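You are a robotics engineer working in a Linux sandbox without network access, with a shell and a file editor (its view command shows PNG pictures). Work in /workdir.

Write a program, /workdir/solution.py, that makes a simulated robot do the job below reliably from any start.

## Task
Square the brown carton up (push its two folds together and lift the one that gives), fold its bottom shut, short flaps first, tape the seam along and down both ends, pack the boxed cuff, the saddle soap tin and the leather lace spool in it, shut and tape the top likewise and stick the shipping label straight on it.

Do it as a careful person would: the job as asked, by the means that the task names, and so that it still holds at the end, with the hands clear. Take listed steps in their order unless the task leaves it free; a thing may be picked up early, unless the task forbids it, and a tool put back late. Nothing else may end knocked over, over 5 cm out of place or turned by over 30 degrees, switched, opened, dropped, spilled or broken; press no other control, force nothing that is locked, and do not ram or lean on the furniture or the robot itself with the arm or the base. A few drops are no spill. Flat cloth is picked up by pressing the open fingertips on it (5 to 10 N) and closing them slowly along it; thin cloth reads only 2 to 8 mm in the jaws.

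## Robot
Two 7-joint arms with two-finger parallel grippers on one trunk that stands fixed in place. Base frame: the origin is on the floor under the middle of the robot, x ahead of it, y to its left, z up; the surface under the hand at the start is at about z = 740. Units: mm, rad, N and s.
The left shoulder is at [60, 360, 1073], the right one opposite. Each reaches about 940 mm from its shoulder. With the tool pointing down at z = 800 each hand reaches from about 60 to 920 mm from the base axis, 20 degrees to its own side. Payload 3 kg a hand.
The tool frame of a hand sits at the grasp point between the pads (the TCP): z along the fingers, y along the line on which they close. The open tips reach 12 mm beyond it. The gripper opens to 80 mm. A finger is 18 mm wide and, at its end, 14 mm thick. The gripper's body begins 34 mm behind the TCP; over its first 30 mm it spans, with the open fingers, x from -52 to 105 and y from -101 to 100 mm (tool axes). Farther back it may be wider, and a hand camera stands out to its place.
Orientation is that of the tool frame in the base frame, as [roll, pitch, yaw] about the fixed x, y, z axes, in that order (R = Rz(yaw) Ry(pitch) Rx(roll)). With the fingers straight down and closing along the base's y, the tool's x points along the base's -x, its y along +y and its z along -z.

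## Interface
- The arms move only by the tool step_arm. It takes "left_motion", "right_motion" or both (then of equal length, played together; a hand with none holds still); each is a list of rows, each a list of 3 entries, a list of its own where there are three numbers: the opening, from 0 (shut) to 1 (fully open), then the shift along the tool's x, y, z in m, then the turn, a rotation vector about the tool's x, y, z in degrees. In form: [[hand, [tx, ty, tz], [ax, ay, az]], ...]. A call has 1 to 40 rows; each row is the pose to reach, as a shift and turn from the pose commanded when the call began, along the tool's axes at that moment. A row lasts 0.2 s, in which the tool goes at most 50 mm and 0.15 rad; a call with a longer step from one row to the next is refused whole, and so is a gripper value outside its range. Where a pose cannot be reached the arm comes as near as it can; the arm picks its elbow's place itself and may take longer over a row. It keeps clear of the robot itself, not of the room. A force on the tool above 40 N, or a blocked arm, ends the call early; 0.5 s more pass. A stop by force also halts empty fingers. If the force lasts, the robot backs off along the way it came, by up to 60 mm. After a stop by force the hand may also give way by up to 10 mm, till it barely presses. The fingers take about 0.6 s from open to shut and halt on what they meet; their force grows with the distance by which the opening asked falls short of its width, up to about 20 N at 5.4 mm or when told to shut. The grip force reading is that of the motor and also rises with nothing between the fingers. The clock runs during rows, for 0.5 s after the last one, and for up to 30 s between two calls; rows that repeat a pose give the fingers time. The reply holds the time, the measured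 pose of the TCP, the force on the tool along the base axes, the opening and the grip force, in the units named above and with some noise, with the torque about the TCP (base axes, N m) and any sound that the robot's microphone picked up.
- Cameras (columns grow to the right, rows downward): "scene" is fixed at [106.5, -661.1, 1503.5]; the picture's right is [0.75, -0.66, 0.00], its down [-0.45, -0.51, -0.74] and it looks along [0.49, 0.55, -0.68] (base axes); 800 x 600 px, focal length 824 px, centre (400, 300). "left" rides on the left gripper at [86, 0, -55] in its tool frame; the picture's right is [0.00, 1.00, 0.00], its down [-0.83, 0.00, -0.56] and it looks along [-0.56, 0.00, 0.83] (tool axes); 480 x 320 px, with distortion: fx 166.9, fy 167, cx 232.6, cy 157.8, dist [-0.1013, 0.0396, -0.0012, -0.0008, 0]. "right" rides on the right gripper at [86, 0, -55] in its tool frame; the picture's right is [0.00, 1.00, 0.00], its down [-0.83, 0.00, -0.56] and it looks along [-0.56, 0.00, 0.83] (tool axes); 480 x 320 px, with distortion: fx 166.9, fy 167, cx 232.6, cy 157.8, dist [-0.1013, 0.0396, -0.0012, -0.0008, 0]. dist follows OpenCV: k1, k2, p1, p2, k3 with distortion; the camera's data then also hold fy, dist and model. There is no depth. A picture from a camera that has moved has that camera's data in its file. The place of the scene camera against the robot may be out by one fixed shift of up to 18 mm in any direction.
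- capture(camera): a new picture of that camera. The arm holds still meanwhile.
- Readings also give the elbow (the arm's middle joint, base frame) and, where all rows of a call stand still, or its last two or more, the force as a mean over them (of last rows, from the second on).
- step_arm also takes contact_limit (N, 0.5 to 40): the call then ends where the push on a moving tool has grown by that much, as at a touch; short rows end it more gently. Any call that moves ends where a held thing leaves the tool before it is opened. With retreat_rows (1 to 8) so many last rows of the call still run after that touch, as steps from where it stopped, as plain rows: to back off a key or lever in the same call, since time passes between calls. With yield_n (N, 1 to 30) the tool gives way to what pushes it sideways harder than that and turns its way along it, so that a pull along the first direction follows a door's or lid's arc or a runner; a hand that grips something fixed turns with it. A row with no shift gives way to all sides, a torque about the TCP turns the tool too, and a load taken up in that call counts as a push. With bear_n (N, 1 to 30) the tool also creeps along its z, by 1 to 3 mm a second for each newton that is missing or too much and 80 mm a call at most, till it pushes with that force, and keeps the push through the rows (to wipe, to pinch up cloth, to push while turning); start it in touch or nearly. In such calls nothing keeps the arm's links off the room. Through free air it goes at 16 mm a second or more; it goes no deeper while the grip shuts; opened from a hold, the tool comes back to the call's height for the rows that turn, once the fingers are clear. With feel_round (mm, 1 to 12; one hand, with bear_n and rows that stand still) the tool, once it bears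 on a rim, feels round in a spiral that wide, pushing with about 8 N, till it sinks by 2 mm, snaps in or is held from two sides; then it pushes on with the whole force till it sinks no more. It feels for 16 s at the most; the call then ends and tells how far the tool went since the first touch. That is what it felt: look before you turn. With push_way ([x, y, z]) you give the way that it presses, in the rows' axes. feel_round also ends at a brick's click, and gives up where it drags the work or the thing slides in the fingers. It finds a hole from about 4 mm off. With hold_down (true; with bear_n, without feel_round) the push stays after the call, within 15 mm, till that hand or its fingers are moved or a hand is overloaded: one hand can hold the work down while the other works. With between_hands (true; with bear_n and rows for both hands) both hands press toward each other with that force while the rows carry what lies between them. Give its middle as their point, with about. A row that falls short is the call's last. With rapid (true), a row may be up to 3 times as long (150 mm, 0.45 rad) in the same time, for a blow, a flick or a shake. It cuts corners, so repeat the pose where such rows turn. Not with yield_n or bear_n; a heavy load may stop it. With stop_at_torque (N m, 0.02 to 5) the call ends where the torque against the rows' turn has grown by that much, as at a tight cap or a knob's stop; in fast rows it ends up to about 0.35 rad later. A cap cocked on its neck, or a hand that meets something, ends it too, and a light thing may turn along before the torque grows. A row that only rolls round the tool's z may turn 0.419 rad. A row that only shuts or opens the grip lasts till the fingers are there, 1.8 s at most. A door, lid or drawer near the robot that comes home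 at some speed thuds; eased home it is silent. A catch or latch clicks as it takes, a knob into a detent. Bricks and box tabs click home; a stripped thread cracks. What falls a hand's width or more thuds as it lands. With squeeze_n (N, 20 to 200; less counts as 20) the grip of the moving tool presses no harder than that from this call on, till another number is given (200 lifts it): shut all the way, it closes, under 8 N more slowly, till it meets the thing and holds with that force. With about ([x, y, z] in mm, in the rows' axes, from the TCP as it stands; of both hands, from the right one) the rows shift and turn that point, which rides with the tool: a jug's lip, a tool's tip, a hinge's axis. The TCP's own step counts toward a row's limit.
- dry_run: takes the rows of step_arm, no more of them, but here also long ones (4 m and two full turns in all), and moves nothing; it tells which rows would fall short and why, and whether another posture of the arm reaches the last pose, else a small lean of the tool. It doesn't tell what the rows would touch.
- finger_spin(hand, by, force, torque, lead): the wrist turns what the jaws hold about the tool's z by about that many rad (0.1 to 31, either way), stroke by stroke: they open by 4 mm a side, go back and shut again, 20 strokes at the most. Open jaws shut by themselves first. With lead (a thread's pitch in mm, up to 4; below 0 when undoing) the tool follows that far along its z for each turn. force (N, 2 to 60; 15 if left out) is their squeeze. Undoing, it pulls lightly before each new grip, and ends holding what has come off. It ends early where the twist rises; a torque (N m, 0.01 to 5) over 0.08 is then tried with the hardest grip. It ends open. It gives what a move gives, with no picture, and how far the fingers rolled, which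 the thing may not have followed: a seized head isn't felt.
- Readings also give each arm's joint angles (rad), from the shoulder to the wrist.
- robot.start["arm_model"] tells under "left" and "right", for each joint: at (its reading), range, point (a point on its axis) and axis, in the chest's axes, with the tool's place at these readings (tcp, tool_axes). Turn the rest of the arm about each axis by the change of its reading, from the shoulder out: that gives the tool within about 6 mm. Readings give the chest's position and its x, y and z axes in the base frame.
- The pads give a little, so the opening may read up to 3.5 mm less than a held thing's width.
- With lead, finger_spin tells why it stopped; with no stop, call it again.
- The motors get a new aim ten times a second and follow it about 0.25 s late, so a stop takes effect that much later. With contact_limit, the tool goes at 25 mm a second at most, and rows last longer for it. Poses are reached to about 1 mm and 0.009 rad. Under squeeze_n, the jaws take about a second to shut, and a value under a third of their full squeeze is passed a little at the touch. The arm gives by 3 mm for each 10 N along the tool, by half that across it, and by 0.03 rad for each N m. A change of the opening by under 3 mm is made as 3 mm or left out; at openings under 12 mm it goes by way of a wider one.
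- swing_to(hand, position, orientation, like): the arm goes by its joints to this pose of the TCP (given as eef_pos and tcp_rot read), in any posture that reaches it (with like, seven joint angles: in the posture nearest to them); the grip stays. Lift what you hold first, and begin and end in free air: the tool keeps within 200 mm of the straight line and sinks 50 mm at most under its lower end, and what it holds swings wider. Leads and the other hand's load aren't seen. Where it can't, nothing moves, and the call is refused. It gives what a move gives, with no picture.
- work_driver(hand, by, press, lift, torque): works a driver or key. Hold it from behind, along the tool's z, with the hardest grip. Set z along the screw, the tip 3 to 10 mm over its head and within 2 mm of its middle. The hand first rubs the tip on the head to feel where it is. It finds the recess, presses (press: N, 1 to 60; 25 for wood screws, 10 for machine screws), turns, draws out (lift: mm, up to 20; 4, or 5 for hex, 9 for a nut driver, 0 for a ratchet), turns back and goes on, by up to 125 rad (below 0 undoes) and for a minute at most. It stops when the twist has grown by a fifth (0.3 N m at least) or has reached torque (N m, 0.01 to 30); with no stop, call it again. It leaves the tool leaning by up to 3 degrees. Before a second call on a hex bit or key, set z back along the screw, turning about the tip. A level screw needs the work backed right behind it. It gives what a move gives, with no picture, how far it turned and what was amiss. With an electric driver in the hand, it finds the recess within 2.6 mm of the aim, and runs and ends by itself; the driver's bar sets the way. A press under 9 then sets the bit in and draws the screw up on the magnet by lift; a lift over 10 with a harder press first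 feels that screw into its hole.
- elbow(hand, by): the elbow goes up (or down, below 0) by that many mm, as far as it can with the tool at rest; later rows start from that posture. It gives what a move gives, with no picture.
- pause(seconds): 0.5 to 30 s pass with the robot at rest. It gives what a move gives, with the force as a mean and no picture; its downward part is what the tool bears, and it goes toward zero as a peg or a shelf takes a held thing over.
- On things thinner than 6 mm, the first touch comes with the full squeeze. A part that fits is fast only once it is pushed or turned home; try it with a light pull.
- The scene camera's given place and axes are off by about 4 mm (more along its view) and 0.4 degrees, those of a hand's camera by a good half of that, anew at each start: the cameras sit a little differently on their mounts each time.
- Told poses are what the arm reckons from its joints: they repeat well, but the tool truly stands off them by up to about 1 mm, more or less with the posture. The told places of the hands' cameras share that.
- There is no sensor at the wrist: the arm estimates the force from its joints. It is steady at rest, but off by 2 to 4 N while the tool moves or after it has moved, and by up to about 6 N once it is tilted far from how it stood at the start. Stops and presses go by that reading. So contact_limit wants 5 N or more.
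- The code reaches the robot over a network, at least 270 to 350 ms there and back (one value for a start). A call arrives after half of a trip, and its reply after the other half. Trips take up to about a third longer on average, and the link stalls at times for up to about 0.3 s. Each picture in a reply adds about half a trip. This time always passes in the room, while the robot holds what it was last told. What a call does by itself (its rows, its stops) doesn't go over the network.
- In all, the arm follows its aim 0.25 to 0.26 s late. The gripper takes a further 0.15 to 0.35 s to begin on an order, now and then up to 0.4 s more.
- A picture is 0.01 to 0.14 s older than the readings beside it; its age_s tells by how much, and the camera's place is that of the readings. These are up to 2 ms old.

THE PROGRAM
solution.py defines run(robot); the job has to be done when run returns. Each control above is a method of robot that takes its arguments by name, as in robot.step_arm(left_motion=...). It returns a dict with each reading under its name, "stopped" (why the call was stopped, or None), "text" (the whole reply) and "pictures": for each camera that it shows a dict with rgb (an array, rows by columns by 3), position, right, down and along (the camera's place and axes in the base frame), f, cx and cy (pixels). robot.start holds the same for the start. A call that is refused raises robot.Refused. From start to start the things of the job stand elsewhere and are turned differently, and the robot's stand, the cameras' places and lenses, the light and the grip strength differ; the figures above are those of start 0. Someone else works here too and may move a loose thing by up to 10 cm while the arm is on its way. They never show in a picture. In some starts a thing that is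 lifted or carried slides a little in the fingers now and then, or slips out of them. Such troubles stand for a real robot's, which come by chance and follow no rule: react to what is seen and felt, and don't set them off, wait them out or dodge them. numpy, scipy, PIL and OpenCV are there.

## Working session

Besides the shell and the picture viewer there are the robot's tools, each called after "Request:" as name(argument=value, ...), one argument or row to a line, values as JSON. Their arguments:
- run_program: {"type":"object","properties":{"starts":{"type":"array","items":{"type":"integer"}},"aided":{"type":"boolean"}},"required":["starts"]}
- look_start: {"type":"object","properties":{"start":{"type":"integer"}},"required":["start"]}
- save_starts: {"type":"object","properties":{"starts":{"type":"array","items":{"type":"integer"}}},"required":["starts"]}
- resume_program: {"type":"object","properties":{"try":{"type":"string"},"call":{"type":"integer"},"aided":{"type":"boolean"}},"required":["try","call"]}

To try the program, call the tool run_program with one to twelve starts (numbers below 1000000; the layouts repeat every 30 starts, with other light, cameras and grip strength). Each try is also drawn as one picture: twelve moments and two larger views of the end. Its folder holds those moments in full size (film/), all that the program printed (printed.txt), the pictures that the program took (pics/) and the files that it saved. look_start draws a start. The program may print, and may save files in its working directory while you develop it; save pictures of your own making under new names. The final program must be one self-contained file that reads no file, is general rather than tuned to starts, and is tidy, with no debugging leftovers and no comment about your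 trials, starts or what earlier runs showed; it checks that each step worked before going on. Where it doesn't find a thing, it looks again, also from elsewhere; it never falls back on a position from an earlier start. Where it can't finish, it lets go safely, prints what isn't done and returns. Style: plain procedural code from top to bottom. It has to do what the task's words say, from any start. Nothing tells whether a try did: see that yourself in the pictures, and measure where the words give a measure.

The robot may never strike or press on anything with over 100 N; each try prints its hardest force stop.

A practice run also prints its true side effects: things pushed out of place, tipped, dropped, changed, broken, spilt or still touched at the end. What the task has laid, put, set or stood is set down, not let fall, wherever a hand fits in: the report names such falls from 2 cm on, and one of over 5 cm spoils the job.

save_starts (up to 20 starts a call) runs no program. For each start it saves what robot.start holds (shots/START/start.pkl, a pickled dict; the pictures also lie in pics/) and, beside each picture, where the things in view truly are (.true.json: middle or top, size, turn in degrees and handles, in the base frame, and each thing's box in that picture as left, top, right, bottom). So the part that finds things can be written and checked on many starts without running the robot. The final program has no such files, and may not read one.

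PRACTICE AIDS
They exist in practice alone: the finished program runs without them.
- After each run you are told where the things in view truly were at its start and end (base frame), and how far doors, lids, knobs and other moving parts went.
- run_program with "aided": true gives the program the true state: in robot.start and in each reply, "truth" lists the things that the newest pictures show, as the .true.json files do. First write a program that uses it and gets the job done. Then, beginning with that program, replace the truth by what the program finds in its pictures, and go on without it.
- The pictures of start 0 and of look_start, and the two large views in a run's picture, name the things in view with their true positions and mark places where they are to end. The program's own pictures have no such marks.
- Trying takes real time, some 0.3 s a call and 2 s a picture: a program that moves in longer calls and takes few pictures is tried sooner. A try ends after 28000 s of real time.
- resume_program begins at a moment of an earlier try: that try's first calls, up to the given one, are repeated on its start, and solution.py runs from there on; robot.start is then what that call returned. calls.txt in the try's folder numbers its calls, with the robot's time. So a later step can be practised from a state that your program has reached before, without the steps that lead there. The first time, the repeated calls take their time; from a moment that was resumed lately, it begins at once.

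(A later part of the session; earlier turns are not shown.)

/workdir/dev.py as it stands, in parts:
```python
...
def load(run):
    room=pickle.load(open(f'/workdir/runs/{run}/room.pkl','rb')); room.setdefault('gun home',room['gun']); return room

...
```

```bash
cd /workdir && sed -n 1,330p src/3_job.py
```

```text
# ---------------------------------------------------------------- the goods

GOODS_LEAN = 20
HAND_OUTLINE = np.array(
    [(x, y, z) for x in (-9, 9) for y in (-54, -40, 40, 54) for z in (12, -10)]
    + [(x, y, z) for x in (-31, 31) for y in (-104, 104) for z in (-34, -110)]
    + [(-52, 0, -43), (108, 0, -48), (108, 0, -80)]
    + [(60 * cos(a), 60 * sin(a), -200) for a in range(0, 360, 45)], float)


def outside_block(points, centre, along, half, top):
    """How far points lie outside an upright block."""
    offset = points - centre
    over = np.column_stack([np.abs(offset @ along) - half[0], np.abs(offset @ np.cross(Z, along)) - half[1],
                            points[:, 2] - top])
    return np.linalg.norm(np.maximum(over, 0), axis=1) + np.minimum(over.max(axis=1), 0)


def room_for_hand(p, R, name, room):
    """The least distance from the open hand to the things round the named one."""
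    points = p + HAND_OUTLINE @ R.T
    foot, back = room["leaflet"]
    gaps = [((foot - points) @ back + 0.57 * (points[:, 2] - TABLE)).min() * 0.87,
            room["left"] + 90 - points[:, 1].max()]
    for other, (centre, along) in room["goods"].items():
        if other != name:
            length, width, height = GOODS[other]
            gaps.append(outside_block(points, centre, along, (length / 2, width / 2), TABLE + height).min())
    if room["flat"] is not None:
        gaps.append(outside_block(points, *room["flat"], (FLAT_LONG / 2, FLAT_WIDE / 2), FLAT_TOP).min() + 8)
    return min(gaps)


def goods_tool(yaw, lean, roll=0):
    """Fingers down and closing across the yaw, leaning about their closing line and rolled about the other."""
    return rot(Z, yaw) @ rot(X, roll) @ rot(Y, lean) @ DOWN


def backed_off(p, R, distance):
    return p - distance * R[:, 2], R


def choose_grasp(name, room, leans):
    """The best grasp that keeps clear of the neighbours and suits the arm: place, orientation and lean."""
    centre, along = room["goods"][name]
    length, width, height = GOODS[name]
    yaws = [yaw_of(along), yaw_of(-along)] if length > width else range(-90, 91, 15)
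    options = []
    for yaw, lean, roll, depth in itertools.product(yaws, leans, (0, -15, 15), (10, 3)):
        p, R = level(centre, TABLE + height - depth), goods_tool(yaw, lean, roll)
        score = min(room_for_hand(p, R, name, room), 14) - abs(yaw) / 45 + (lean - abs(roll)) / 8 + depth / 3
        options.append((score, p, R, lean))
    for _, p, R, lean in sorted(options, key=lambda option: -option[0]):
        if posture("left", [backed_off(p, R, 110), (p + 42 * Z, R), (p, R)])[0] < 0.3:
            return p, R, lean
    raise Unfinished(f"the {name} is out of reach")


def holds(name):
    return abs(gap("left") - GOODS[name][1]) < 6


def pick_up(name, room, leans):
    """Take one of the goods in the left hand and lift it a little. Returns the grasp."""
    for _ in range(6):
        p, R, lean = choose_grasp(name, room, leans)
        if apart(p, place("left")) > 130 or np.trace(facing("left").T @ R) < 2.5:
            hover("left", [backed_off(p, R, 110), (p, R)], 1, TABLE + 230)
        go("left", (*backed_off(p, R, 110), 1), rest=1)
        expected = p
        room["goods"][name] = find_good(name, room)
        p, R, lean = choose_grasp(name, room, leans)
        if apart(p, expected) > 25 or np.trace(facing("left").T @ R) < 2.8:
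            continue
        if go("left", backed_off(p, R, 55)) and go("left", p, step=12, contact_limit=10):
            grip("left", 0)
            go("left", p + 42 * Z, step=15, rest=1)
            if holds(name):
                return p, R, lean
            if gap("left") > 10:
                touch("left", p)
            grip("left", 1)
        go("left", backed_off(p, R, 110))
    raise Unfinished(f"the {name} could not be picked up")


def set_aside(name, spot, room):
    """Carry one of the goods, low over the table, to a spot."""
    for _ in range(4):
        p, R, lean = pick_up(name, room, (GOODS_LEAN, 0, -GOODS_LEAN))
        p, R = level(spot, p[2]), goods_tool(0, lean)
        go("left", (p + 42 * Z, R), step=25, turn=0.1)
        if holds(name):
            go("left", p + 12 * Z)
            touch("left", p - 3 * Z)
        grip("left", 1)
        go("left", backed_off(p, R, 110), rest=1)
        room["goods"][name] = (level(spot, TABLE), X)
        room["goods"][name] = find_good(name, room)
        if apart(room["goods"][name][0], spot) < 30:
            return
    raise Unfinished(f"the {name} could not be set aside")


def clear_the_bench(room):
    """Stand the goods in a row along the table's left edge, out of the way of the hands."""
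    near_to_far = sorted(GOODS, key=lambda name: room["goods"][name][0][0])
    for name in sorted(GOODS, key=lambda name: -room["goods"][name][0][1]):
        set_aside(name, vec(room["front"] + 85 + 120 * near_to_far.index(name), room["left"] - 62, 0), room)


# ---------------------------------------------------------------- squaring the carton

def pressing_poses(centre, yaw):
    """Both hands with their shut tips on the flat carton, on a line through its middle."""
    poses = []
    for hand in HANDS:
        out = rot(Z, yaw) @ SIDE[hand]
        poses.append((level(centre + 98 * out, FLAT_TOP + 14), tool(-Z * cos(12) - out * sin(12), out), 0))
    return poses


def slide_flat(room, goal):
    """Slide and turn the flat carton under both hands till it lies at the goal, its folds left and right."""
    for _ in range(8):
        centre, along = room["flat"] = find_flat(room)
        turn = wrap(-90 - yaw_of(along))
        if apart(centre, goal) < 15 and abs(turn) < 3:
            return
        stroke = np.clip(turn, -60, 60)
        end = goal - 25 * X * (abs(turn) > 40)
        start = pressing_poses(centre, -stroke / 2)
        for hand, pose, last in zip(HANDS, start, pressing_poses(end, stroke / 2)):
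            hover(hand, [pose, last], 0, TABLE + 230)
        together([[(p + 12 * Z, R) for p, R, _ in start]])
        sunk = []
        for hand, (p, _, _) in zip(HANDS, start):
            need(touch(hand, p - 10 * Z), "the flat carton was not felt")
            sunk.append((place(hand)[2] - 2.5 - p[2]) * Z)
        way = []
        for share in np.linspace(0, 1, 9):
            middle = centre + (end - centre) * vec(min(1, 2.5 * share), share, 0)
            way.append([(p + low, R) for (p, R, _), low in zip(pressing_poses(middle, stroke * (share - 0.5)), sunk)])
        together(way, step=12)
        move({hand: [place(hand) + 100 * Z] for hand in HANDS})
    raise Unfinished("the flat carton could not be laid straight")


def square_up(room):
    """Stop the left fold with one hand, push the right fold toward it and carry it up and over."""
    centre, along = room["flat"]
    centre = level(centre, TABLE)
    stop, upright = centre - 205 * along + 12 * Z, tool(-Z, -along)
    hook = (centre + 173 * along + 30 * Z, tool(-0.16 * along - Z, np.cross(along, Z)))
    hover("left", [(stop, upright)], 0.6, TABLE + 230)
    hover("right", [hook], 0.5, TABLE + 230)
    move({"left": [stop + 60 * Z, stop + 9 * Z], "right": [hook[0] + 60 * Z, hook[0]]})
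    need(touch("left", stop - 6 * Z, 5), "the table was not felt")
    stop = level(centre - 189 * along, place("left")[2] + 1.5)
    go("left", level(place("left"), stop[2]), stop, step=5)
    need(touch("right", hook[0] - 20 * Z, 5), "the right fold was not felt")
    go("right", place("right") + Z)
    need(touch("right", place("right") - 30 * along, 10), "the folds could not be pushed together")
    hinge = place("right") - 150 * along

    def arc(angle):
        squeeze = np.interp(angle, (20, 24, 76, 82), (4, 2, 2, 6))
        return hinge + (150 - squeeze) * (along * cos(angle) + Z * sin(angle))

    def giving_way(angle):
        lean = np.interp(angle, (36, 66), (0, 22))
        return stop - 10 * sin(lean) * along + 7 * sin(lean) * Z, tool(along * sin(lean) - Z * cos(lean), -along)

    need(together([(giving_way(a), arc(a)) for a in [*range(0, 21, 2), *range(22, 83, 3)]], step=9, rest=2),
         "the carton would not open")
    trace("open")
    go("left", place("left") - 60 * along + 150 * Z, place("left") - 90 * along + 260 * Z)
    go("right", *map(arc, [*range(86, 135, 4), 136]))
    wait(12)
    go("right", *[arc(a) + (2 if a > 92 else 11) * Z for a in range(130, 79, -5)])
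    go("right", place("right") + 40 * Z + 40 * along)
    return level(centre - 75 * along, TABLE), along


# ---------------------------------------------------------------- turning the carton

def squeeze_poses(point, across, back, half, tilt=14):
    """Both hands, nearly level, with their tips on opposite walls and their cameras toward `back`."""
    poses = []
    for hand in HANDS:
        inward = -across * np.sign(across @ SIDE[hand])
        poses.append((point - inward * (half + 12 * cos(tilt) + 9 * sin(tilt)),
                      tool(inward * cos(tilt) - back * sin(tilt), back)))
    return poses


def quarter_turn(start, end, axis, half, corners, offset, first_roll):
    """Squeeze the carton between the hands, lift it and turn it by a right angle about a level axis.

    start and end are the middle of its walls; corners and offset (where it is held) count from there.
    If the hold is lost on the way, the hands stop and leave it.
    """
    back = rot(axis, first_roll) @ Z
    askew = wrap(90 - yaw_of(axis), 180)

    def held(angle, lift, clear=-3.5):
        Q = rot(Z, askew * angle / 90) @ rot(axis, angle)
        middle = start + (end - start) * angle / 90
        middle[2] = TABLE + lift - min(Q[2] @ corner for corner in corners)
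        return squeeze_poses(middle + Q @ offset, Q @ axis, Q @ back, half + clear)

    def squeeze():
        return np.linalg.norm(place("left") - place("right")) - np.linalg.norm(aim["left"][0] - aim["right"][0])

    for hand, over, first, last in zip(HANDS, held(0, 110, 60), held(0, 0), held(90, 0)):
        hover(hand, [over, first, last], 0.8)
    together([held(0, 110, 60), held(0, 10, 30), held(0, 0, 10)])
    together([held(0, 0)], step=4, rest=2)
    firm = max(squeeze() - 3.3, 3)
    for angle in range(0, 91, 15):
        if not together([held(max(0, angle - 7), 14), held(angle, 14)], step=12, turn=0.09, rest=1) or squeeze() < firm:
            trace(f"lost at {angle}")
            together([held(angle, 14, 35)], step=10)
            break
    else:
        together([held(90, -2)], step=4, rest=2)
        together([held(90, 0, 35)], step=10)
    move({hand: [place(hand) + 130 * Z + 25 * SIDE[hand]] for hand in HANDS})


def block_corners(*spans):
    return [sum(parts) for parts in itertools.product(*spans)]


def stand_bottom_up(centre, along, spot):
    """Stand the lying tube on its far flaps."""
    for _ in range(5):
        state, centre, along = find_box(("lying", "standing"), centre, along)
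        if state == "standing":
            return centre, along
        ahead = np.cross(Z, along)
        corners = block_corners((-126 * ahead, 126 * ahead), (-79 * Z, 79 * Z))
        quarter_turn(centre, spot, -along, HALF_LONG + CARD / 2, corners, 25 * Z, -38)
        centre = (centre + spot) / 2
    raise Unfinished("the carton could not be stood on end")


def turn_upright(centre, along, spot):
    """Turn the carton from its open flaps over its far end onto its taped bottom."""
    for _ in range(7):
        state, centre, along = find_box(("bottom up", "on its end", "upright"), centre, along)
        if state == "upright":
            return centre, along
        axis, half = np.cross(Z, along), HALF_WIDE + CARD / 2
        if state == "bottom up":
            corners = block_corners((-109 * along, 109 * along), (-126 * Z, 53 * Z))
            quarter_turn(centre, spot + 30 * X, axis, half, corners, 0 * Z, -50)
        else:
            corners = block_corners((-126 * along, 53 * along), (-109 * Z, 109 * Z))
            quarter_turn(centre, spot, axis, half, corners, 35 * Z - 15 * along, -76)
    raise Unfinished("the carton could not be turned upright")


def swivel(centre, along, mid, goal, goal_along, spread):
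    """Pinch the far or the left long flap, which leans out by `spread`, and turn the carton on the spot."""
    out, goal_out = (np.cross(Z, v) * np.sign(np.cross(Z, v) @ (X + Y)) for v in (along, goal_along))
    turn = wrap(yaw_of(goal_out) - yaw_of(out))
    up = Z * cos(spread) + out * sin(spread)
    reach, R = HALF_WIDE * out + WALL / 2 * Z + 50 * up, tool(-up, np.cross(Z, out))
    lift = 12 * (mid == MID_ON_FLAPS)
    way = [(level(centre + (goal - centre) * share, mid) + rot(Z, turn * share) @ reach, rot(Z, turn * share) @ R)
           for share in np.linspace(0, 1, 7)]
    hover("left", [backed_off(*way[0], 55), *way[::3]], 0.6)
    go("left", backed_off(*way[0], 55))
    need(go("left", way[0][0], step=12, contact_limit=8), "the long flap could not be pinched")
    grip("left", 0)
    need(1 < gap("left") < 7, "the long flap was missed")
    go("left", *[(p + lift * Z, R) for p, R in way], way[-1], step=20, turn=0.1)
    grip("left", 0.6)
    go("left", backed_off(*way[-1], 70))
    return goal, rot(Z, turn) @ along


# ---------------------------------------------------------------- folding the flaps

def finger_on(point, R, normal, side):
    """Where the open hand stands when the tip of its finger on that side touches a plane at the point."""
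    sign = np.sign(R[:, 1] @ side)
    corners = np.array([(x, sign * y, 12) for x in (-9, 9) for y in (40, 54)]) @ R.T
    middle = corners.mean(axis=0)
    return point - middle + normal * ((middle - corners) @ normal).max()


def folding_poses(hinges, across, half, angle, radius, tilt, splay=0, clear=2):
    """Both hands, each with its inner finger on one of two facing flaps that are folded by this angle."""
    poses = []
    for hand in HANDS:
        out = across * np.sign(across @ SIDE[hand])
        toward = np.cross(Z, out) * -np.sign(np.cross(Z, out)[0])
        lean = out * cos(splay) - toward * sin(splay)
        R = tool(-lean * sin(tilt) - Z * cos(tilt), toward * cos(splay) + out * sin(splay))
        normal = out * cos(angle) + Z * sin(angle)
        point = hinges + half * out + radius * (Z * cos(angle) - out * sin(angle)) + clear * normal
        poses.append((finger_on(point, R, normal, -out), R, 1))
    return poses


def reach_behind_flaps(poses):
    for hand, pose in zip(HANDS, poses):
        hover(hand, [pose], 1)
    together([[(p + 50 * Z,) for p, _, _ in poses], poses])


def fold_short_flaps(centre, along, mid, most):
    """Fold both short flaps in together, and so far past flat that they stay about flat."""
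    def at(angle, clear=2):
        radius = np.interp(angle, (0, 20, 45, 70, 90, 135), (66, 58, 48, 40, 36, 38))
        return folding_poses(level(centre, mid + 47), along, HALF_LONG, angle, radius,
                             np.interp(angle, (90, 130), (18, 8)), 15, clear)

    reach_behind_flaps(at(0, 20))
    together([at(angle) for angle in [*range(0, most, 10), most]], step=15)
    wait(25)
    together([at(angle) for angle in (140, 120, 100, 80)], step=15)
    move({hand: [place(hand) + 130 * Z] for hand in HANDS})


def fold_long_flaps(centre, along, mid, spread):
    """Crease both long flaps down together. Let go, they stand about half open."""
    def at(angle, clear=2):
```

```bash
cd /workdir && sed -n 330,640p src/3_job.py
```

```text
    def at(angle, clear=2):
        radius = np.interp(angle, (0, 20, 45, 70), (66, 58, 46, 34))
        clear += np.interp(angle, (-45, -25), (4, 0))
        return folding_poses(level(centre, mid + 51), np.cross(Z, along), HALF_WIDE, angle, radius, 25, 0, clear)

    first = at(-spread, 2)
    reach_behind_flaps([(p + 22 * SIDE[hand], R, 1) for hand, (p, R, _) in zip(HANDS, first)])
    together([first] + [at(angle) for angle in range(-30, 91, 10) if angle > -spread], step=15)
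    wait(8)
    together([at(angle) for angle in (70, 50, 30)], step=15)
    move({hand: [place(hand) + 80 * Z + 30 * SIDE[hand]] for hand in HANDS})


def spread_long_flaps(centre, along):
    """Bend both long flaps outward together, so that a hand fits in between them."""
    def at(angle):
        poses = []
        for hand in HANDS:
            out = np.cross(Z, along) * np.sign(np.cross(Z, along) @ SIDE[hand])
            R = tool(-Z * cos(22) - out * sin(22), out)
            tip = level(centre, MID_ON_BOTTOM + 51) + HALF_WIDE * out + 58 * (Z * cos(angle) + out * sin(angle))
            poses.append((tip - R @ vec(11, 0, 13), R, 0.8))
        return poses

    for hand, (p, R, _) in zip(HANDS, at(-16)):
        hover(hand, [(p + 90 * SIDE[hand], R), (p, R)], 0.8)
    together([[(p + 60 * Z,) for p, _, _ in at(-16)], at(-16)])
    together([at(angle) for angle in range(0, 71, 10)], step=12)
    wait(8)
    together([at(angle) for angle in (55, 40, 25)], step=15)
    move({hand: [place(hand) + 70 * Z, place(hand) + 110 * Z + 70 * SIDE[hand]] for hand in HANDS})


# ---------------------------------------------------------------- taping

RIGHT_BASE = vec(60, -360, 0)


def gun_grasp(gun):
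    """The grasp on the lying gun's handle, close behind the roll."""
    grip_point, nose = gun
    return level(grip_point, TABLE + 29), tool(-Z, -nose)


def on_the_roll(gun, height=0):
    """The right hand with both open fingertips on top of the lying gun's roll."""
    grip_point, nose = gun
    under = np.cross(nose, Z)
    R = tool(-Z * cos(27) - under * sin(27), -under)
    return level(grip_point + 75 * nose - 28 * under, TABLE + 54 + height) - R @ vec(-9, 0, 12), R


def slide_gun(room, goal):
    """Press on the roll and slide the lying gun to the goal."""
    for _ in range(5):
        hover("right", [on_the_roll(room["gun"], 130), on_the_roll(room["gun"]), on_the_roll(goal)], 0.8, TABLE + 190)
        go("right", on_the_roll(room["gun"], 130), rest=1)
        gun = room["gun"] = find_gun(room)
        if apart(gun[0], goal[0]) < 8 and gun[1] @ goal[1] > cos(5):
            return
        go("right", on_the_roll(gun, 12))
        go("right", on_the_roll(gun, -3.5), step=3, rest=1)
        go("right", on_the_roll(goal, -3.5), step=12, turn=0.05, rest=1)
        go("right", on_the_roll(goal, 130))
        room["gun"] = goal
    raise Unfinished("the tape gun could not be slid along the table")


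def handy_place(room, box):
    """The nearest place for the gun where the hand can take it upright, clear of the feeder and the carton."""
    (home, home_nose), (label, along) = room["gun home"], room["label"]
    outline = vec(-114, 11), vec(-114, -11), vec(-50, 11), vec(10, 22), vec(75, 25), vec(130, 30), vec(193, 43)
    fingers = [vec(u, w) for u in (-31, 31) for w in (52, 80, 104)] + [vec(-108, 15)]

    def spread(points, grip_point, nose):
        return level(grip_point, TABLE) + np.array(points) @ [nose, np.cross(nose, Z)]

    p, R, _ = tab_pose(*label_approach(room["label"]), 0, 38)
    peeling = p - 10 * along - 4 * Z + np.array([(x, y, -34) for x in (-31, 0, 31) for y in range(-104, 105, 16)]) @ R.T

    def cost(gun):
        way = np.vstack([spread(outline, home + (gun[0] - home) * share, unit(home_nose + (gun[1] - home_nose) * share))
                         for share in (0.25, 0.5, 0.75, 1)])
        margins = (outside_block(spread(fingers, *gun), label + 14 * along, along, (72, 59), LABEL_TOP).min() - 14,
                   outside_block(way, label + 26 * along, along, (64, 59), LABEL_TOP).min() - 12,
                   outside_block(way, *box, (HALF_LONG, HALF_WIDE), FREE).min() - 30,
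                   outside_block(peeling, gun[0] - 50 * gun[1], gun[1], (64, 11), TABLE + 47).min() - 6,
                   outside_block(peeling, on_the_roll(gun)[0], gun[1], (53, 53), TABLE + 58).min() - 6,
                   apart(gun[0], RIGHT_BASE) - 370)
        return apart(gun[0], home) + abs(yaw_of(gun[1]) - yaw_of(home_nose)) - 30 * np.minimum(margins, 0).sum()

    return min(((home + vec(x, y, 0), rot(Z, turn) @ home_nose)
                for x in range(-40, 101, 10) for y in range(0, 221, 10) for turn in (0, -12, 12)), key=cost)


def take_gun(room, box):
    handy = handy_place(room, box)
    log("handy", handy[0].round(), yaw_of(handy[1]), "from", room["gun home"][0].round())
    for _ in range(5):
        slide_gun(room, handy)
        p, R = gun_grasp(room["gun"])
        hover("right", [(p + 130 * Z, R), (p, R), (p + 270 * Z, DOWN)], 0.65, TABLE + 190)
        go("right", p + 130 * Z, rest=1)
        room["gun"] = find_gun(room)
        p, R = gun_grasp(room["gun"])
        if apart(p, handy[0]) > 12:
            continue
        if go("right", (p + 55 * Z, R)) and go("right", p, step=12, contact_limit=10):
            grip("right", 0)
            if abs(gap("right") - 22) < 3:
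                go("right", p + 30 * Z, step=10)
                return
            grip("right", 0.65)
        go("right", p + 130 * Z)
    raise Unfinished("the tape gun could not be picked up")


def put_gun_back(room):
    p, R = gun_grasp(room["gun"])
    go("right", (p + 300 * Z, DOWN), (p + 200 * Z, R), p + 12 * Z, step=25, turn=0.1)
    touch("right", p - 3 * Z, 5)
    grip("right", 0.65)
    go("right", p + 150 * Z)


def gun_pose(roller, run, pitch):
    """The hand's pose with the gun's roller at a point. At pitch 90 its nose points down, at less it trails."""
    nose, under = -run * cos(pitch) - Z * sin(pitch), run * sin(pitch) - Z * cos(pitch)
    return roller - 180 * nose - 31 * under, tool(np.cross(nose, under), -nose)


def tape_seam(centre, along, mid, room):
    """Hold the long flaps shut and run one strip up the far end, along the seam and down the near end."""
    run, top = -along, level(centre, mid + 53)
    far, near = top - (HALF_LONG + CARD / 2) * run, top + (HALF_LONG + CARD / 2) * run

    def roller(edge, points):
        return [gun_pose(edge + ahead * run + up * Z, run, pitch) for ahead, up, pitch in points]

    up_far_end = roller(far, [(-4, -40, 100), (-3, -14, 100), (-14, -6, 100), (-14, 8, 102), (-3, 14, 104),
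                              (10, 8, 108), (65, 8, 110)])
    along_seam = roller(far, [(85, 8, 85), (110, 8, 60), (160, 8, 45)])
    down_near_end = roller(near, [(-5, 8, 40), (10, 9, 38), (21, 3, 36), (21, -12, 34), (14, -20, 34), (1, -22, 34),
                                  (1, -38, 34)])
    cut = roller(near, [(4, -38, 42), (4, -38, 53), (40, -38, 53)])

    take_gun(room, (centre, along))
    ready = roller(far, [(-20, 50, 100)])[0]
    go("right", place("right") + 120 * Z, (place("right") + 270 * Z, DOWN), (ready[0] - 170 * Y, ready[1]),
       step=25, turn=0.1)
    swing("right", ready[0] - 170 * Y, ready[1], [up_far_end[0], along_seam[1], down_near_end[-1]])
    cap("right", "gun held")

    press = top + 45 * run
    hover("left", [(press, tool(-Z, run))], 0.8)
    go("left", press + 58 * Z)
    go("left", (press + 36 * Z, None, 0.7), (press + 21 * Z, None, 0.5), (press + 14 * Z, None, 0.4), step=6, rest=3)
    go("left", press + 6 * Z, step=3, rest=2)
    trace("held")

    go("right", ready, *roller(far, [(-20, -40, 100)]), step=20)
    go("right", up_far_end[0], step=5, rest=2)
    trace("far wall")
    go("right", *up_far_end[1:2], step=6, turn=0.05, rest=1)
    trace("up")
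    go("right", *up_far_end[2:], step=6, turn=0.05, rest=1)
    trace("on top")

    left = np.cross(run, Z)
    steady = (top - 30 * run + 62 * left + 7 * Z, tool(-left - 1.2 * Z, left))
    go("left", press + 25 * Z, press + 40 * left + 50 * Z, (steady[0] + 120 * left + 90 * Z, steady[1], 0.8))
    go("right", *along_seam, step=8, turn=0.05, rest=1)
    trace("seam")
    go("left", steady[0] + 30 * Z)
    go("left", steady[0], step=6, rest=2)
    go("right", *down_near_end, step=6, turn=0.05, rest=1)
    trace("near wall")
    go("right", *cut, step=6, turn=0.05, rest=1)
    trace("cut")
    go("left", steady[0] + 70 * Z + 30 * left, steady[0] + 150 * Z + 150 * left)
    go("right", *roller(near, [(45, 50, 65)]), step=20)
    go("right", place("right") - 120 * Y, step=20)
    put_gun_back(room)


def shut_and_tape(centre, along, mid, room, spread):
    """Fold the four flaps that stand up, short ones first, and tape them. Returns how the carton then stands."""
    fold_short_flaps(centre, along, mid, 157)
    _, centre, along = find_box(("short flaps in",), centre, along, mid)
    centre, along = swivel(centre, along, mid, room["spot"], X, spread)
    _, centre, along = find_box(("short flaps in",), centre, along, mid)
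    fold_long_flaps(centre, along, mid, spread)
    _, centre, along = find_box(("half shut",), centre, along, mid)
    along = along * np.sign(along[0])
    tape_seam(centre, along, mid, room)
    return find_box(("shut",), centre, along, mid)[1:]


# ---------------------------------------------------------------- packing

PACKING_LEAN = 28
SPREAD = 38


def set_down_inside(name, spot, camera_side, room):
    """Carry one of the goods into the carton and stand it on a spot. The hand only fits in lengthwise."""
    p, R, lean = pick_up(name, room, (PACKING_LEAN,))
    p, R = spot + (p[2] - TABLE) * Z, goods_tool(yaw_of(-camera_side), lean)
    over = level(p, TABLE + 235)
    go("left", level(place("left"), over[2]), (over, R), step=25, turn=0.1)
    if holds(name):
        go("left", p + 6 * Z, step=8, contact_limit=10)
        trace("in")
        if place("left")[2] < p[2] + 16:
            touch("left", p - 3 * Z)
            trace(f"down {place('left')[2] - p[2]:.1f}")
            grip("left", 0.95)
    go("left", level(place("left"), over[2]), step=20)


def pack(centre, along, room):
    """Lay the cuff on the carton's floor, then stand the tin and the spool on it."""
    across = np.cross(Z, along)
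    cuff = centre - 12 * across + (CARD + 0.5) * Z
    set_down_inside("boxed cuff", cuff, -across, room)
    set_down_inside("saddle soap tin", cuff - 27 * across + 36 * Z, -across, room)
    set_down_inside("leather lace spool", cuff + 29 * across + 36 * Z, across, room)


# ---------------------------------------------------------------- the label

LABEL_LONG, LABEL_TOP, TAB = 114.0, TABLE + 75, 38.0


def tab_pose(fold, along, roll, bend=62, jaws=0, pitch=62):
    """The right hand with the edge of the label's end tab, bent up from the fold, in the middle of its rear pad."""
    slope, normal = along * cos(pitch) - Z * sin(pitch), along * sin(pitch) + Z * cos(pitch)
    edge = fold + TAB * (Z * sin(bend) - along * cos(bend))
    return edge + jaws / 2 * normal, tool(slope, np.cross(along, Z)) @ rot(Y, roll), jaws / 80


def label_approach(label):
    """The fold of the label on the feeder, its direction, and the roll of the hand that suits the arm there."""
    middle, along = label
    fold = level(middle - (LABEL_LONG / 2 - TAB - 1) * along, LABEL_TOP)

    def strain(roll):
        p, R, _ = tab_pose(fold, along, roll)
        cost, q = posture("right", [(p - 25 * Z, R), (p - 30 * along + 130 * Z, R)])
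        return cost + max(0, 0.45 - abs(q[5])) + abs(roll) / 400

    return fold, along, min((-35, -25, -15, 0, 15, 25, 35), key=strain)


def peel_label(room):
    """Lift the overhanging end of the label with one finger, pinch it and peel the label off the feeder."""
    room["label"] = find_label(room)
    fold, along, roll = label_approach(room["label"])
    lifting = [tab_pose(fold + bend / 13 * Z, along, roll, bend, 38) for bend in (0, 13, 26, 39)]
    p, R, opening = lifting[0]
    under = p - 4 * Z
    hover("right", [(under - 10 * along, R), lifting[-1]], opening, TABLE + 230)
    go("right", under - 10 * along + 30 * Z, step=20)
    go("right", under - 10 * along, step=8)
    go("right", under, *lifting, step=2.5, rest=2)
    cap("right", "lifted")
    grip("right", 0)
    trace(f"label pinched roll {roll} gap {gap('right')} q={vec(*now['right_joint angles']).round(2)}")
    cap("right", "pinched")
    p = place("right")
    go("right", p + 8 * Z, p - 8 * along + 28 * Z, p - 25 * along + 70 * Z, p - 30 * along + 130 * Z, step=5)
    cap("right", "peeled"); log("in hand", (tab_pose(fold, along, 0)[1].T @ (vec(*label_now()[0]) - place("right"))).round(), label_now(), yaw_of(along) - 90)
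    return roll


def stick_label(centre, along, room):
    """Lay the label along the right half of the carton's top, far end first, and press it down."""
    roll = peel_label(room)
    middle = level(centre - 34 * np.cross(Z, along), MID_ON_BOTTOM + 52)
    fold = middle - (LABEL_LONG / 2 - TAB) * along

    def laying(angle, lift=0):
        swung = (LABEL_LONG - TAB) * (Z * sin(angle) + along * (1 - cos(angle)))
        return tab_pose(fold + swung + lift * Z, along, roll)

    hover("right", [laying(68, 60), laying(68), laying(0)], height=FREE - 40)
    go("right", laying(68, 20), step=15, rest=3)
    cap("right", "over"); log(label_now())
    go("right", *[laying(angle, -2) for angle in range(63, -1, -9)], step=5, rest=4)
    trace("laid"); cap("right", "laid"); log(label_now())
    # The front finger comes down on the label and holds it while the rear one pulls off the glue.
    p, R, _ = tab_pose(fold, along, roll, 24 + abs(roll) / 7, 56, 96)
    go("right", tab_pose(fold, along, roll, 60, 16, 68), tab_pose(fold, along, roll, 52, 30, 78),
       tab_pose(fold, along, roll, 40, 50, 88), (p, R, 0.7), step=2.5, turn=0.04, rest=3)
    trace("held"); cap("right", "held"); log(label_now())
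    go("right", (p - 12 * along + 1.2 * Z, R, 1), step=4, rest=4)
    trace("free"); cap("right", "free"); log(label_now())
    go("right", place("right") + 110 * Z, step=15)
    cap("right", "up"); log(label_now())
    hover("right", [(middle + 60 * Z, tool(-Z, -along))], 0.4, TABLE + 190)
    for offset in (43, 14, -14, -43):
        go("right", middle + offset * along + 20 * Z)
        go("right", middle + offset * along + 8 * Z, step=4, rest=3)
        trace("press")
        go("right", middle + offset * along + 20 * Z)
    rise("right")
```

View /workdir/start0/pics/000_scene.png

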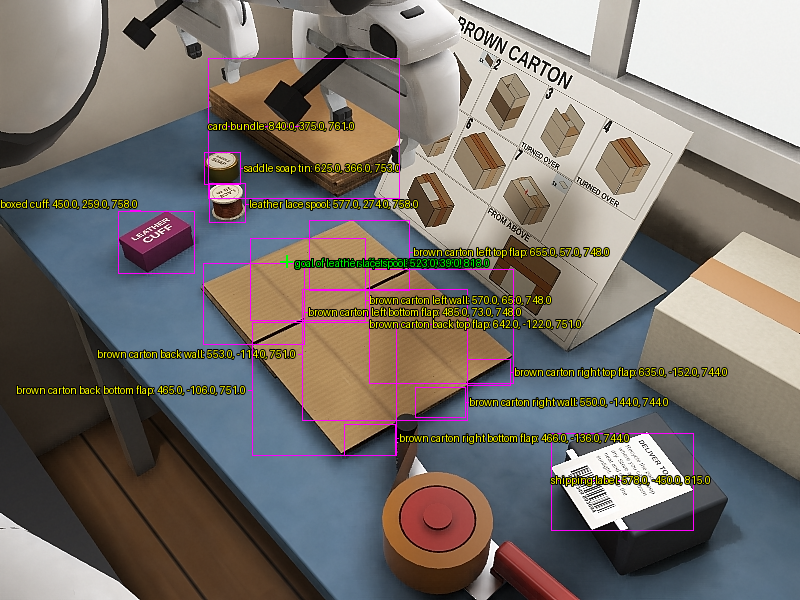

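```bash
cd /workdir && ls runs/078_start6 runs/078_start1 | head -100; cat runs/078_start6/printed.txt | tail -5; tail -50 runs/078_start6/calls.txt | cut -c1-160
```

```text
runs/078_start1:
calls.txt
film
film.png
log.txt
pics
printed.txt
prog.py
room.pkl
solution.py
v00_surveyR.json
v00_surveyR.png
v01_surveyL.json
v01_surveyL.png
v02_surveyM.json
v02_surveyM.png
v03_surveyS.json
v03_surveyS.png
v04_spool.json
v04_spool.png
v05_spool.json
v05_spool.png
v06_cuff.json
v06_cuff.png
v07_cuff.json
v07_cuff.png
v08_tin.json
v08_tin.png
v09_tin.json
v09_tin.png
v10_flat.json
v10_flat.png
v11_flat.json
v11_flat.png
v12_lying.json
v12_lying.png
v13_lying_high.json
v13_lying_high.png
v14_lying.json
v14_lying.png
v15_lying_high.json
v15_lying_high.png
v16_short_flaps_in.json
v16_short_flaps_in.png
v17_short_flaps_in_high.json
v17_short_flaps_in_high.png
v18_short_flaps_in.json
v18_short_flaps_in.png
v19_short_flaps_in_high.json
v19_short_flaps_in_high.png
v20_half_shut.json
v20_half_shut.png
v21_half_shut_high.json
v21_half_shut_high.png
v22_gun.json
v22_gun.png
v23_gun.json
v23_gun.png
v24_gun.json
v24_gun.png
v25_gun_held.json
v25_gun_held.png
v26_shut.json
v26_shut.png
v27_shut_high.json
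v27_shut_high.png
v28_gun.json
v28_gun.png
v29_gun.json
v29_gun.png
v30_bottom_up.json
v30_bottom_up.png
v31_bottom_up_high.json
v31_bottom_up_high.png
v32_bottom_up.json
v32_bottom_up.png
v33_bottom_up_high.json
v33_bottom_up_high.png
v34_bottom_up.json
v34_bottom_up.png
v35_bottom_up_high.json
v35_bottom_up_high.png
v36_spread.json
v36_spread.png
v37_spread_high.json
v37_spread_high.png
v38_cuff.json
v38_cuff.png
v39_tin.json
v39_tin.png
v40_spool.json
v40_spool.png
v41_packed.json
v41_packed.png
v42_packed_high.json
v42_packed_high.png
v43_packed.json
v43_packed.png
v44_packed_high.json
v44_packed_high.png
    p, R, lean = pick_up(name, room, (GOODS_LEAN, 0, -GOODS_LEAN))
                 ~~~~~~~^^^^^^^^^^^^^^^^^^^^^^^^^^^^^^^^^^^^^^^^^^
  File "prog.py", line 360, in pick_up
    raise Unfinished(f"the {name} could not be picked up")
P.Unfinished: the leather lace spool could not be picked up
34 54.2 s step_arm
35 55.9 s step_arm
36 60.1 s step_arm
37 62.7 s step_arm
38 64.3 s step_arm
39 65.6 s step_arm
40 65.9 s capture
41 67.6 s step_arm
42 70.6 s step_arm
43 73.2 s step_arm
44 74.8 s step_arm
45 79.1 s step_arm
46 81.7 s step_arm
47 83.1 s step_arm
48 84.5 s step_arm
49 84.8 s capture
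50 86.3 s step_arm
51 89.4 s step_arm
52 92.4 s step_arm
53 94.0 s step_arm
54 98.2 s step_arm
55 101.1 s step_arm
56 102.6 s step_arm
57 103.9 s step_arm
58 104.2 s capture
59 105.8 s step_arm
60 108.8 s step_arm
61 111.6 s step_arm
62 113.2 s step_arm
63 117.5 s step_arm
64 120.2 s step_arm
65 121.6 s step_arm
66 122.9 s step_arm
67 123.2 s capture
68 124.8 s step_arm
69 127.8 s step_arm
70 130.6 s step_arm
71 132.3 s step_arm
72 136.5 s step_arm
73 139.2 s step_arm
74 140.6 s step_arm
75 142.0 s step_arm
76 142.3 s capture
77 143.8 s step_arm
78 146.8 s step_arm
79 149.6 s step_arm
80 151.2 s step_arm
81 155.5 s step_arm
82 158.1 s step_arm
83 159.6 s step_arm
```

```bash
cd /workdir && cat runs/078_start1/log.txt | cut -c1-200; cat mont.py; cat viz.py; cat tmp/off.py
```

```text
spot [490. 120. 740.]
cleared 95.8
flat [432.  54. 740.] -115.0
flat [446. 134. 740.] -90.0
!! ['touch:232', 'square_up:434']
[169] open: L e=[2, 8, 1] F=[0, 12, 0] R e=[0, -2, 7] F=[-1, -12, 15] 
[208] box lying: [445. 208.] off [-2. -2.] yaw -91 (-90) z=819.0 bbf=0 btf=0 bw=88 lbf=0 ltf=0 lw=92 rbf=0 rtf=0 rw=92 
[256] box standing: [490. 120.] off [ 23. -44.] yaw -90 (-91) z=866.0 bbf=0 bw=90 fbf=0 lbf=0 ltf=0 lw=90 rbf=0 rw=90 
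[308] box short flaps in: [490. 120.] off [-1. -0.] yaw -90 (-90) z=866.0 bbf=0 btf=0 bw=90 fbf=0 lbf=93 lw=90 rbf=92 rw=90 
[339] box short flaps in: [489. 120.] off [-1.  0.] yaw -0 (-0) z=866.0 bbf=0 btf=-0 bw=93 fbf=0 lbf=93 lw=87 rbf=92 rw=87 
[374] box half shut: [488. 121.] off [-0.  1.] yaw -0 (-0) z=866.0 bbf=46 btf=0 bw=92 fbf=46 ftf=0 lbf=93 lw=88 rbf=92 rw=88 
handy [ 419. -238.  740.] 93.0 from [ 399. -368.  740.]
[432] held: L e=[0, -1, 5] F=[1, 0, 12] R e=[0, 0, 0] F=[0, -2, -7] 
[438] far wall: L e=[0, -1, 5] F=[0, 1, 13] R e=[3, -1, 2] F=[6, -3, -7] rip
[440] up: L e=[0, -1, 5] F=[0, 1, 13] R e=[2, -2, 2] F=[5, -1, -7] rip
[445] on top: L e=[0, -1, 5] F=[0, 1, 12] R e=[0, 0, 3] F=[2, -2, 2] rip, rip
[458] seam: L e=[0, 0, 1] F=[1, 2, 2] R e=[0, 0, 4] F=[0, -2, 2] rip, rip, rip, rip
[469] near wall: L e=[2, 0, 7] F=[2, 1, 23] R e=[-4, 2, 3] F=[-9, -1, -4] rip, rip, rip
[473] cut: L e=[2, 0, 7] F=[1, 2, 23] R e=[0, 1, 3] F=[-1, -2, -7] snap
[506] box shut: [490. 124.] off [2. 3.] yaw 1 (-0) z=866.0 bbf=90 bw=93 fbf=90 ftf=0 lbf=93 ltf=-0 lw=87 rbf=91 
[531] box bottom up: [490. 124.] off [0. 0.] yaw 1 (1) z=866.0 bbf=90 btf=2 bw=93 fbf=90 ftf=0 lbf=93 lw=87 rbf=91 
[578] box on its end: [522. 120.] off [32. -4.] yaw -1 (1) z=848.5 bbf=90 btf=1 bw=93 fbf=90 ftf=0 lbf=92 ltf=0 lw=87 
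[624] box upright: [490. 120.] off [-31.   0.] yaw -0 (-1) z=792.0 btf=1 bw=92 ftf=0 ltf=0 lw=88 rtf=0 
[665] box spread: [490. 121.] off [-0.  0.] yaw -1 (-0) z=792.0 btf=-38 bw=92 ftf=-39 lbf=90 ltf=0 lw=88 rtf=0 rw=88 
[695] in: L e=[1, 0, 0] F=[1, 2, 2] R e=[0, 0, 0] F=[-1, -1, -1] 
[697] down 0.3: L e=[0, 0, 0] F=[0, 0, 4] R e=[0, 0, 0] F=[-1, -1, -1] 
[734] in: L e=[-1, -1, 1] F=[1, -1, 2] R e=[0, 0, 0] F=[-1, 0, 1] 
[736] down 0.6: L e=[0, 0, 0] F=[0, -1, 3] R e=[0, 0, 0] F=[-1, 0, 1] 
!! ['set_down_inside:815', 'pack:832']
[771] box packed: [492. 122.] off [2. 1.] yaw -1 (-1) z=792.0 btf=-38 bw=92 ftf=-39 lbf=90 ltf=-1 lw=88 rtf=0 rw=88 
[('boxed cuff', [491.0, 109.0, 762.0], 0), ('saddle soap tin', [489.0, 81.0, 793.0], 0), ('leather lace spool', [473.0, 586.0, 758.0], 0)]
[802] box packed: [490. 121.] off [-0.  1.] yaw -89 (-90) z=792.0 bbf=90 btf=-38 bw=92 ftf=-39 ltf=-1 lw=88 rtf=0 rw=88 
[855] box short flaps in: [488. 121.] off [-1.  0.] yaw -89 (-89) z=792.0 bbf=90 btf=-38 bw=92 ftf=-39 lbf=90 ltf=92 lw=88 rtf=92 
[886] box short flaps in: [492. 120.] off [2. 0.] yaw 1 (-0) z=792.0 btf=-38 bw=92 fbf=90 ftf=-39 lbf=90 ltf=92 lw=88 rtf=92 
[920] box half shut: [492. 120.] off [-0. -1.] yaw 0 (1) z=792.0 btf=45 bw=92 fbf=90 ftf=44 lbf=90 ltf=92 lw=88 rtf=92 
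handy [ 419. -238.  740.] 93.0 from [ 399. -368.  740.]
[977] held: L e=[2, -1, 4] F=[0, 0, 11] R e=[0, 0, 0] F=[0, -1, -6] 
[983] far wall: L e=[1, -1, 4] F=[-2, 0, 11] R e=[3, -1, 1] F=[6, 0, -6] rip
[985] up: L e=[1, -1, 4] F=[-3, 0, 11] R e=[3, -1, 0] F=[5, -1, -7] rip
[990] on top: L e=[1, -1, 4] F=[-3, -1, 11] R e=[0, 0, 1] F=[1, -2, 0] rip, rip
[1003] seam: L e=[2, -1, 1] F=[0, 0, 1] R e=[1, 3, 2] F=[0, -3, 1] rip, rip, rip, rip
[1014] near wall: L e=[4, 0, 6] F=[4, -1, 15] R e=[-4, 3, -1] F=[-8, -1, -3] rip, rip, rip
[1018] cut: L e=[3, 0, 6] F=[3, -1, 16] R e=[1, 2, 0] F=[0, -2, -6] snap
[1052] box shut: [492. 121.] off [0. 2.] yaw 0 (0) z=792.0 bbf=90 btf=90 bw=92 fbf=90 ftf=90 lbf=90 ltf=92 lw=88 rtf=92 rw=88 
[1080] label pinched roll -35 gap 0.4 q=[-0.15  0.13  0.01  2.62  1.44  0.73 -3.31]: L e=[0, 0, 0] F=[0, 0, -1] R e=[0, 0, 1] F=[-2, 0, 1] 
in hand [ 1.  4. 60.] [[479.0, -347.0, 927.0], -81.0, 68, [874.0, 979.0]] -81.0
[[526.0, 86.0, 914.0], -90.0, 68, [862.0, 967.0]]
[1102] laid: L e=[0, 0, 1] F=[0, 0, -3] R e=[-1, 0, 4] F=[1, 0, 9] 
[[504.0, 86.0, 861.0], -90.0, 1, [844.0, 878.0]]
[1108] held: L e=[0, 0, 1] F=[0, 1, -2] R e=[-1, 0, 3] F=[0, -2, 4] 
[[495.0, 87.0, 845.0], -90.0, 0, [844.0, 845.0]]
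[1111] free: L e=[0, 0, 1] F=[-2, 0, -1] R e=[0, 0, 2] F=[2, -1, 4] 
[[496.0, 86.0, 845.0], -90.0, 0, [844.0, 845.0]]
[[496.0, 86.0, 845.0], -90.0, 0, [845.0, 845.0]]
!! ['swing:260', 'hover:267']
!! ['stick_label:907']
!! ['stick_label:908']
[1122] press: L e=[0, 0, 1] F=[0, 0, -1] R e=[0, 0, 0] F=[-2, -1, 0] 
!! ['stick_label:910']
[1127] press: L e=[0, 0, 1] F=[-1, 1, -1] R e=[0, 0, 6] F=[-4, -3, 13] 
[1131] press: L e=[0, 0, 1] F=[0, 0, -1] R e=[-1, -1, 6] F=[-4, -3, 14] 
[1135] press: L e=[0, 0, 1] F=[1, 0, -1] R e=[0, 0, 6] F=[-3, -4, 13] 
!! ['rise:247', 'stick_label:911']
[1161] box labelled: [495. 122.] off [2. 0.] yaw 0 (0) z=792.0 bbf=90 btf=90 bw=92 fbf=90 ftf=90 lbf=90 ltf=92 lw=88 rtf=92 rw=88 
[[496.0, 86.0, 845.0], -90.0, 0, [845.0, 845.0]]
import sys,cv2,numpy as np,glob,os
if os.path.exists("/workdir/tmp/a.png"): os.remove("/workdir/tmp/a.png")
# mont.py cols scale files...
cols=int(sys.argv[1]); sc=float(sys.argv[2]); fs=sys.argv[3:]
ims=[]
for f in fs:
    crop=None
    if ':' in f: f,c=f.split(':'); crop=[int(x) for x in c.split(',')]
    im=cv2.imread(f)
    if crop: im=im[crop[1]:crop[3],crop[0]:crop[2]]
    if ims: s=min(W/im.shape[1],H/im.shape[0])
    else: s=sc; W=int(im.shape[1]*s); H=int(im.shape[0]*s)
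    im=cv2.resize(im,(min(W,int(im.shape[1]*s)),min(H,int(im.shape[0]*s))),interpolation=cv2.INTER_CUBIC if s>1 else cv2.INTER_AREA)
    t=np.zeros((H,W,3),np.uint8); t[:im.shape[0],:im.shape[1]]=im
    cv2.putText(t,f.split('/')[-1][:-4],(4,14),0,.5,(0,255,0),1); ims.append(t)
while len(ims)%cols: ims.append(np.zeros_like(ims[0]))
cv2.imwrite('/workdir/tmp/a.png',np.vstack([np.hstack(ims[i:i+cols]) for i in range(0,len(ims),cols)]))
import numpy as np,cv2,json
def load(f):
    if f.endswith('.png'): f=f[:-4]
    p=json.load(open(f+'.json')); p['rgb']=cv2.imread(f+'.png')[:,:,::-1].copy(); return p
def project(pic,P):
    d=np.asarray(P,float)-np.array(pic['position'])
    z=d@np.array(pic['along']); zz=np.where(z>1,z,1); x=d@np.array(pic['right'])/zz; y=d@np.array(pic['down'])/zz
    r2=x*x+y*y; bad=(z<=1)|(r2>4.5)
    if pic.get('dist') is not None:
        k1,k2,p1,p2,k3=pic['dist']; k=1+r2*(k1+r2*(k2+r2*k3))
        x,y=x*k+2*p1*x*y+p2*(r2+2*x*x),y*k+p1*(r2+2*y*y)+2*p2*x*y
    uv=np.stack([pic['cx']+pic['f']*x,pic['cy']+pic.get('fy',pic['f'])*y],-1)
    uv[bad]=-1000
    return uv
def ray(pic,u,v):
    K=np.array([[pic['f'],0,pic['cx']],[0,pic.get('fy',pic['f']),pic['cy']],[0,0,1]])
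    x,y=cv2.undistortPointsIter(np.array([[[u,v]]],float),K,np.array(pic.get('dist',[0]*5),float),None,None,(3,50,1e-9))[0,0]
    d=x*np.array(pic['right'])+y*np.array(pic['down'])+np.array(pic['along']); return d/np.linalg.norm(d)
def hit(pic,u,v,z):
    d=ray(pic,u,v); p=np.array(pic['position']); return p+d*(z-p[2])/d[2]
def plane(pic,o,a,b,ra,rb,s,step=10):
    A,B=np.meshgrid(np.arange(ra[0],ra[1],1/s),np.arange(rb[0],rb[1],1/s))
    P=np.array(o,float)+A[...,None]*np.array(a,float)+B[...,None]*np.array(b,float)
    uv=project(pic,P).astype(np.float32)
    im=cv2.remap(pic['rgb'],uv[...,0],uv[...,1],cv2.INTER_CUBIC)[:,:,::-1].copy()
    if step:
        for t in np.arange(np.ceil(ra[0]/step)*step,ra[1],step):
            for w in np.arange(np.ceil(rb[0]/step)*step,rb[1],step): cv2.circle(im,(int((t-ra[0])*s),int((w-rb[0])*s)),1,(0,255,255),-1)
            cv2.putText(im,str(int(t)),(int((t-ra[0])*s)-8,10),0,.35,(0,255,0),1)
        for w in np.arange(np.ceil(rb[0]/step)*step,rb[1],step): cv2.putText(im,str(int(w)),(0,int((w-rb[0])*s)+3),0,.35,(0,255,0),1)
    return im
import sys; sys.path.insert(0,'/workdir')
import os; os.chdir('/workdir/tmp')
import dev; from dev import *
now.update(pickle.load(open('/workdir/shots/0/start.pkl','rb')))
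```

```bash
cd /workdir && ls runs/078_start6 | grep png; python3 mont.py 3 0.9 runs/078_start6/v04_spool.png runs/078_start6/v05_spool.png runs/078_start6/v06_spool.png runs/078_start6/v09_spool.png runs/078_start1/v40_spool.png runs/078_start1/v41_packed.png; python3 - <<'E'
import json,glob
for f in sorted(glob.glob('runs/078_start6/v*spool.json')):
    d=json.load(open(f)); print(f[-14:], [round(x) for x in d['tcp'][0]], [(t['name'][-5:],t['centre'],t.get('tilt'),t.get('size')) for t in d['truth'] if t['name'] in('leather lace spool',)])
E
cat runs/078_start1/printed.txt | cut -c1-250
```

```text
film.png
v00_surveyR.png
v01_surveyL.png
v02_surveyM.png
v03_surveyS.png
v04_tin.png
v05_tin.png
v06_spool.png
v07_spool.png
v08_spool.png
v09_spool.png
v10_spool.png
v11_spool.png
v06_spool.json [436, 285, 869] [('spool', [398.0, 284.0, 758.0], 0, [50.0, 50.0, 36.0])]
v07_spool.json [435, 285, 870] [('spool', [398.0, 284.0, 758.0], 0, [50.0, 50.0, 36.0])]
v08_spool.json [435, 285, 870] [('spool', [396.0, 299.0, 758.0], 0, [50.0, 50.0, 36.0])]
v09_spool.json [433, 300, 869] [('spool', [396.0, 299.0, 758.0], 0, [50.0, 50.0, 36.0])]
v10_spool.json [433, 300, 869] [('spool', [397.0, 298.0, 758.0], 0, [50.0, 50.0, 36.0])]
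v11_spool.json [434, 299, 869] [('spool', [398.0, 292.0, 758.0], 0, [50.0, 50.0, 36.0])]
!! [154] ['touch:232', 'square_up:434'] stopped in row 6 (left hand): the force on the tool passed its limit at 40 N (the readings are from after the  []
!! [760] ['set_down_inside:815', 'pack:832'] stopped in row 9 (left hand): the held thing left the tool; the commanded pose is now the measured one []
!! [1118] ['swing:260', 'hover:267'] None ['right hand out of reach, approached as far as the arm can: row 13 (row 13: the arm would meet the other arm; short by 6.0 mm and 0.157 rad)']
!! [1122] ['stick_label:907'] None ['right hand out of reach, approached as far as the arm can: row 1 (row 1: the arm would meet the other arm; short by 12.0 mm and 0.0 rad)']
!! [1122] ['stick_label:908'] None ['right hand out of reach, approached as far as the arm can: row 1 (row 1: the arm would meet the other arm; short by 4.0 mm and 0.0 rad)']
!! [1124] ['stick_label:910'] None ['right hand out of reach, approached as far as the arm can: row 1 (row 1: the arm would meet the other arm; short by 28.0 mm and 0.0 rad)']
!! [1138] ['rise:247', 'stick_label:911'] None ['right hand out of reach, approached as far as the arm can: row 5 (row 5: the arm would meet the other arm; short by 13.0 mm and 0.0 rad)']
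handy [ 419. -238.  740.] 93.0 from [ 399. -368.  740.]
handy [ 419. -238.  740.] 93.0 from [ 399. -368.  740.]
[1080] label pinched roll -35 gap 0.4 q=[-0.15  0.13  0.01  2.62  1.44  0.73 -3.31]: L e=[0, 0, 0] F=[0, 0, -1] R e=[0, 0, 1] F=[-2, 0, 1]
in hand [ 1.  4. 60.] [[479.0, -347.0, 927.0], -81.0, 68, [874.0, 979.0]] -81.0
[1102] laid: L e=[0, 0, 1] F=[0, 0, -3] R e=[-1, 0, 4] F=[1, 0, 9]
[1161] box labelled: [495. 122.] off [2. 0.] yaw 0 (0) z=792.0 bbf=90 btf=90 bw=92 fbf=90 ftf=90 lbf=90 ltf=92 lw=88 rtf=92 rw=88

0 [[496.0, 86.0, 845.0], -90.0, 0, [845.0, 845.0]][ WARN:0@0.008] global loadsave.cpp:275 findDecoder imread_('runs/078_start6/v04_spool.png'): can't open/read file: check file path/integrity
Traceback (most recent call last):
  File "/workdir/mont.py", line 12, in <module>
    else: s=sc; W=int(im.shape[1]*s); H=int(im.shape[0]*s)
                      ^^^^^^^^
AttributeError: 'NoneType' object has no attribute 'shape'
```

View /workdir/tmp/a.png

```text
The path /workdir/tmp/a.png does not exist. Please provide a valid path.
```

```bash
cd /workdir && python3 mont.py 3 0.9 runs/078_start6/v06_spool.png runs/078_start6/v08_spool.png runs/078_start6/v01_surveyL.png runs/078_start1/v40_spool.png runs/078_start1/v41_packed.png runs/078_start6/film/$(ls runs/078_start6/film | sed -n 6p); ls runs/078_start6/film;  python3 - <<'E'
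import json,glob,numpy as np
for f in ['runs/078_start6/v06_spool.json','runs/078_start1/v40_spool.json']:
    d=json.load(open(f)); print(np.round(d['tcp'][1],2), [(t['name'],t['centre'],t.get('yaw')) for t in d['truth'] if 'carton ' not in t['name']])
E
```

```text
00_0s.png
01_13s.png
02_24s.png
03_37s.png
04_48s.png
05_66s.png
06_79s.png
07_98s.png
08_112s.png
09_125s.png
10_150s.png
11_160s.png
[[-0.94 -0.   -0.34]
 [-0.    1.   -0.  ]
 [ 0.34 -0.   -0.94]] [('brown carton', [400.0, -5.0, 742.0], -90.0), ('boxed cuff', [530.0, 195.0, 758.0], -54.0), ('saddle soap tin', [426.0, 458.0, 753.0], 0.0), ('leather lace spool', [398.0, 284.0, 758.0], -162.0), ('shipping label', [510.0, -465.0, 815.0], -90.0), ('label feeder', [536.0, -465.0, 777.0], -90.0), ('card bundle', [740.0, 325.0, 761.0], -90.0), ('red tape gun', [340.0, -481.0, 769.0], 90.0)]
[[-0.88 -0.   -0.47]
 [-0.    1.   -0.  ]
 [ 0.47 -0.   -0.88]] [('brown carton', [494.0, 45.0, 792.0], 179.0), ('saddle soap tin', [489.0, 81.0, 793.0], 44.0), ('leather lace spool', [475.0, 608.0, 758.0], 37.0), ('shipping label', [515.0, -341.0, 815.0], -81.0), ('card bundle', [790.0, 475.0, 761.0], -90.0), ('red tape gun', [381.0, -327.0, 769.0], 93.0), ('label feeder', [541.0, -337.0, 777.0], -81.0)]
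```

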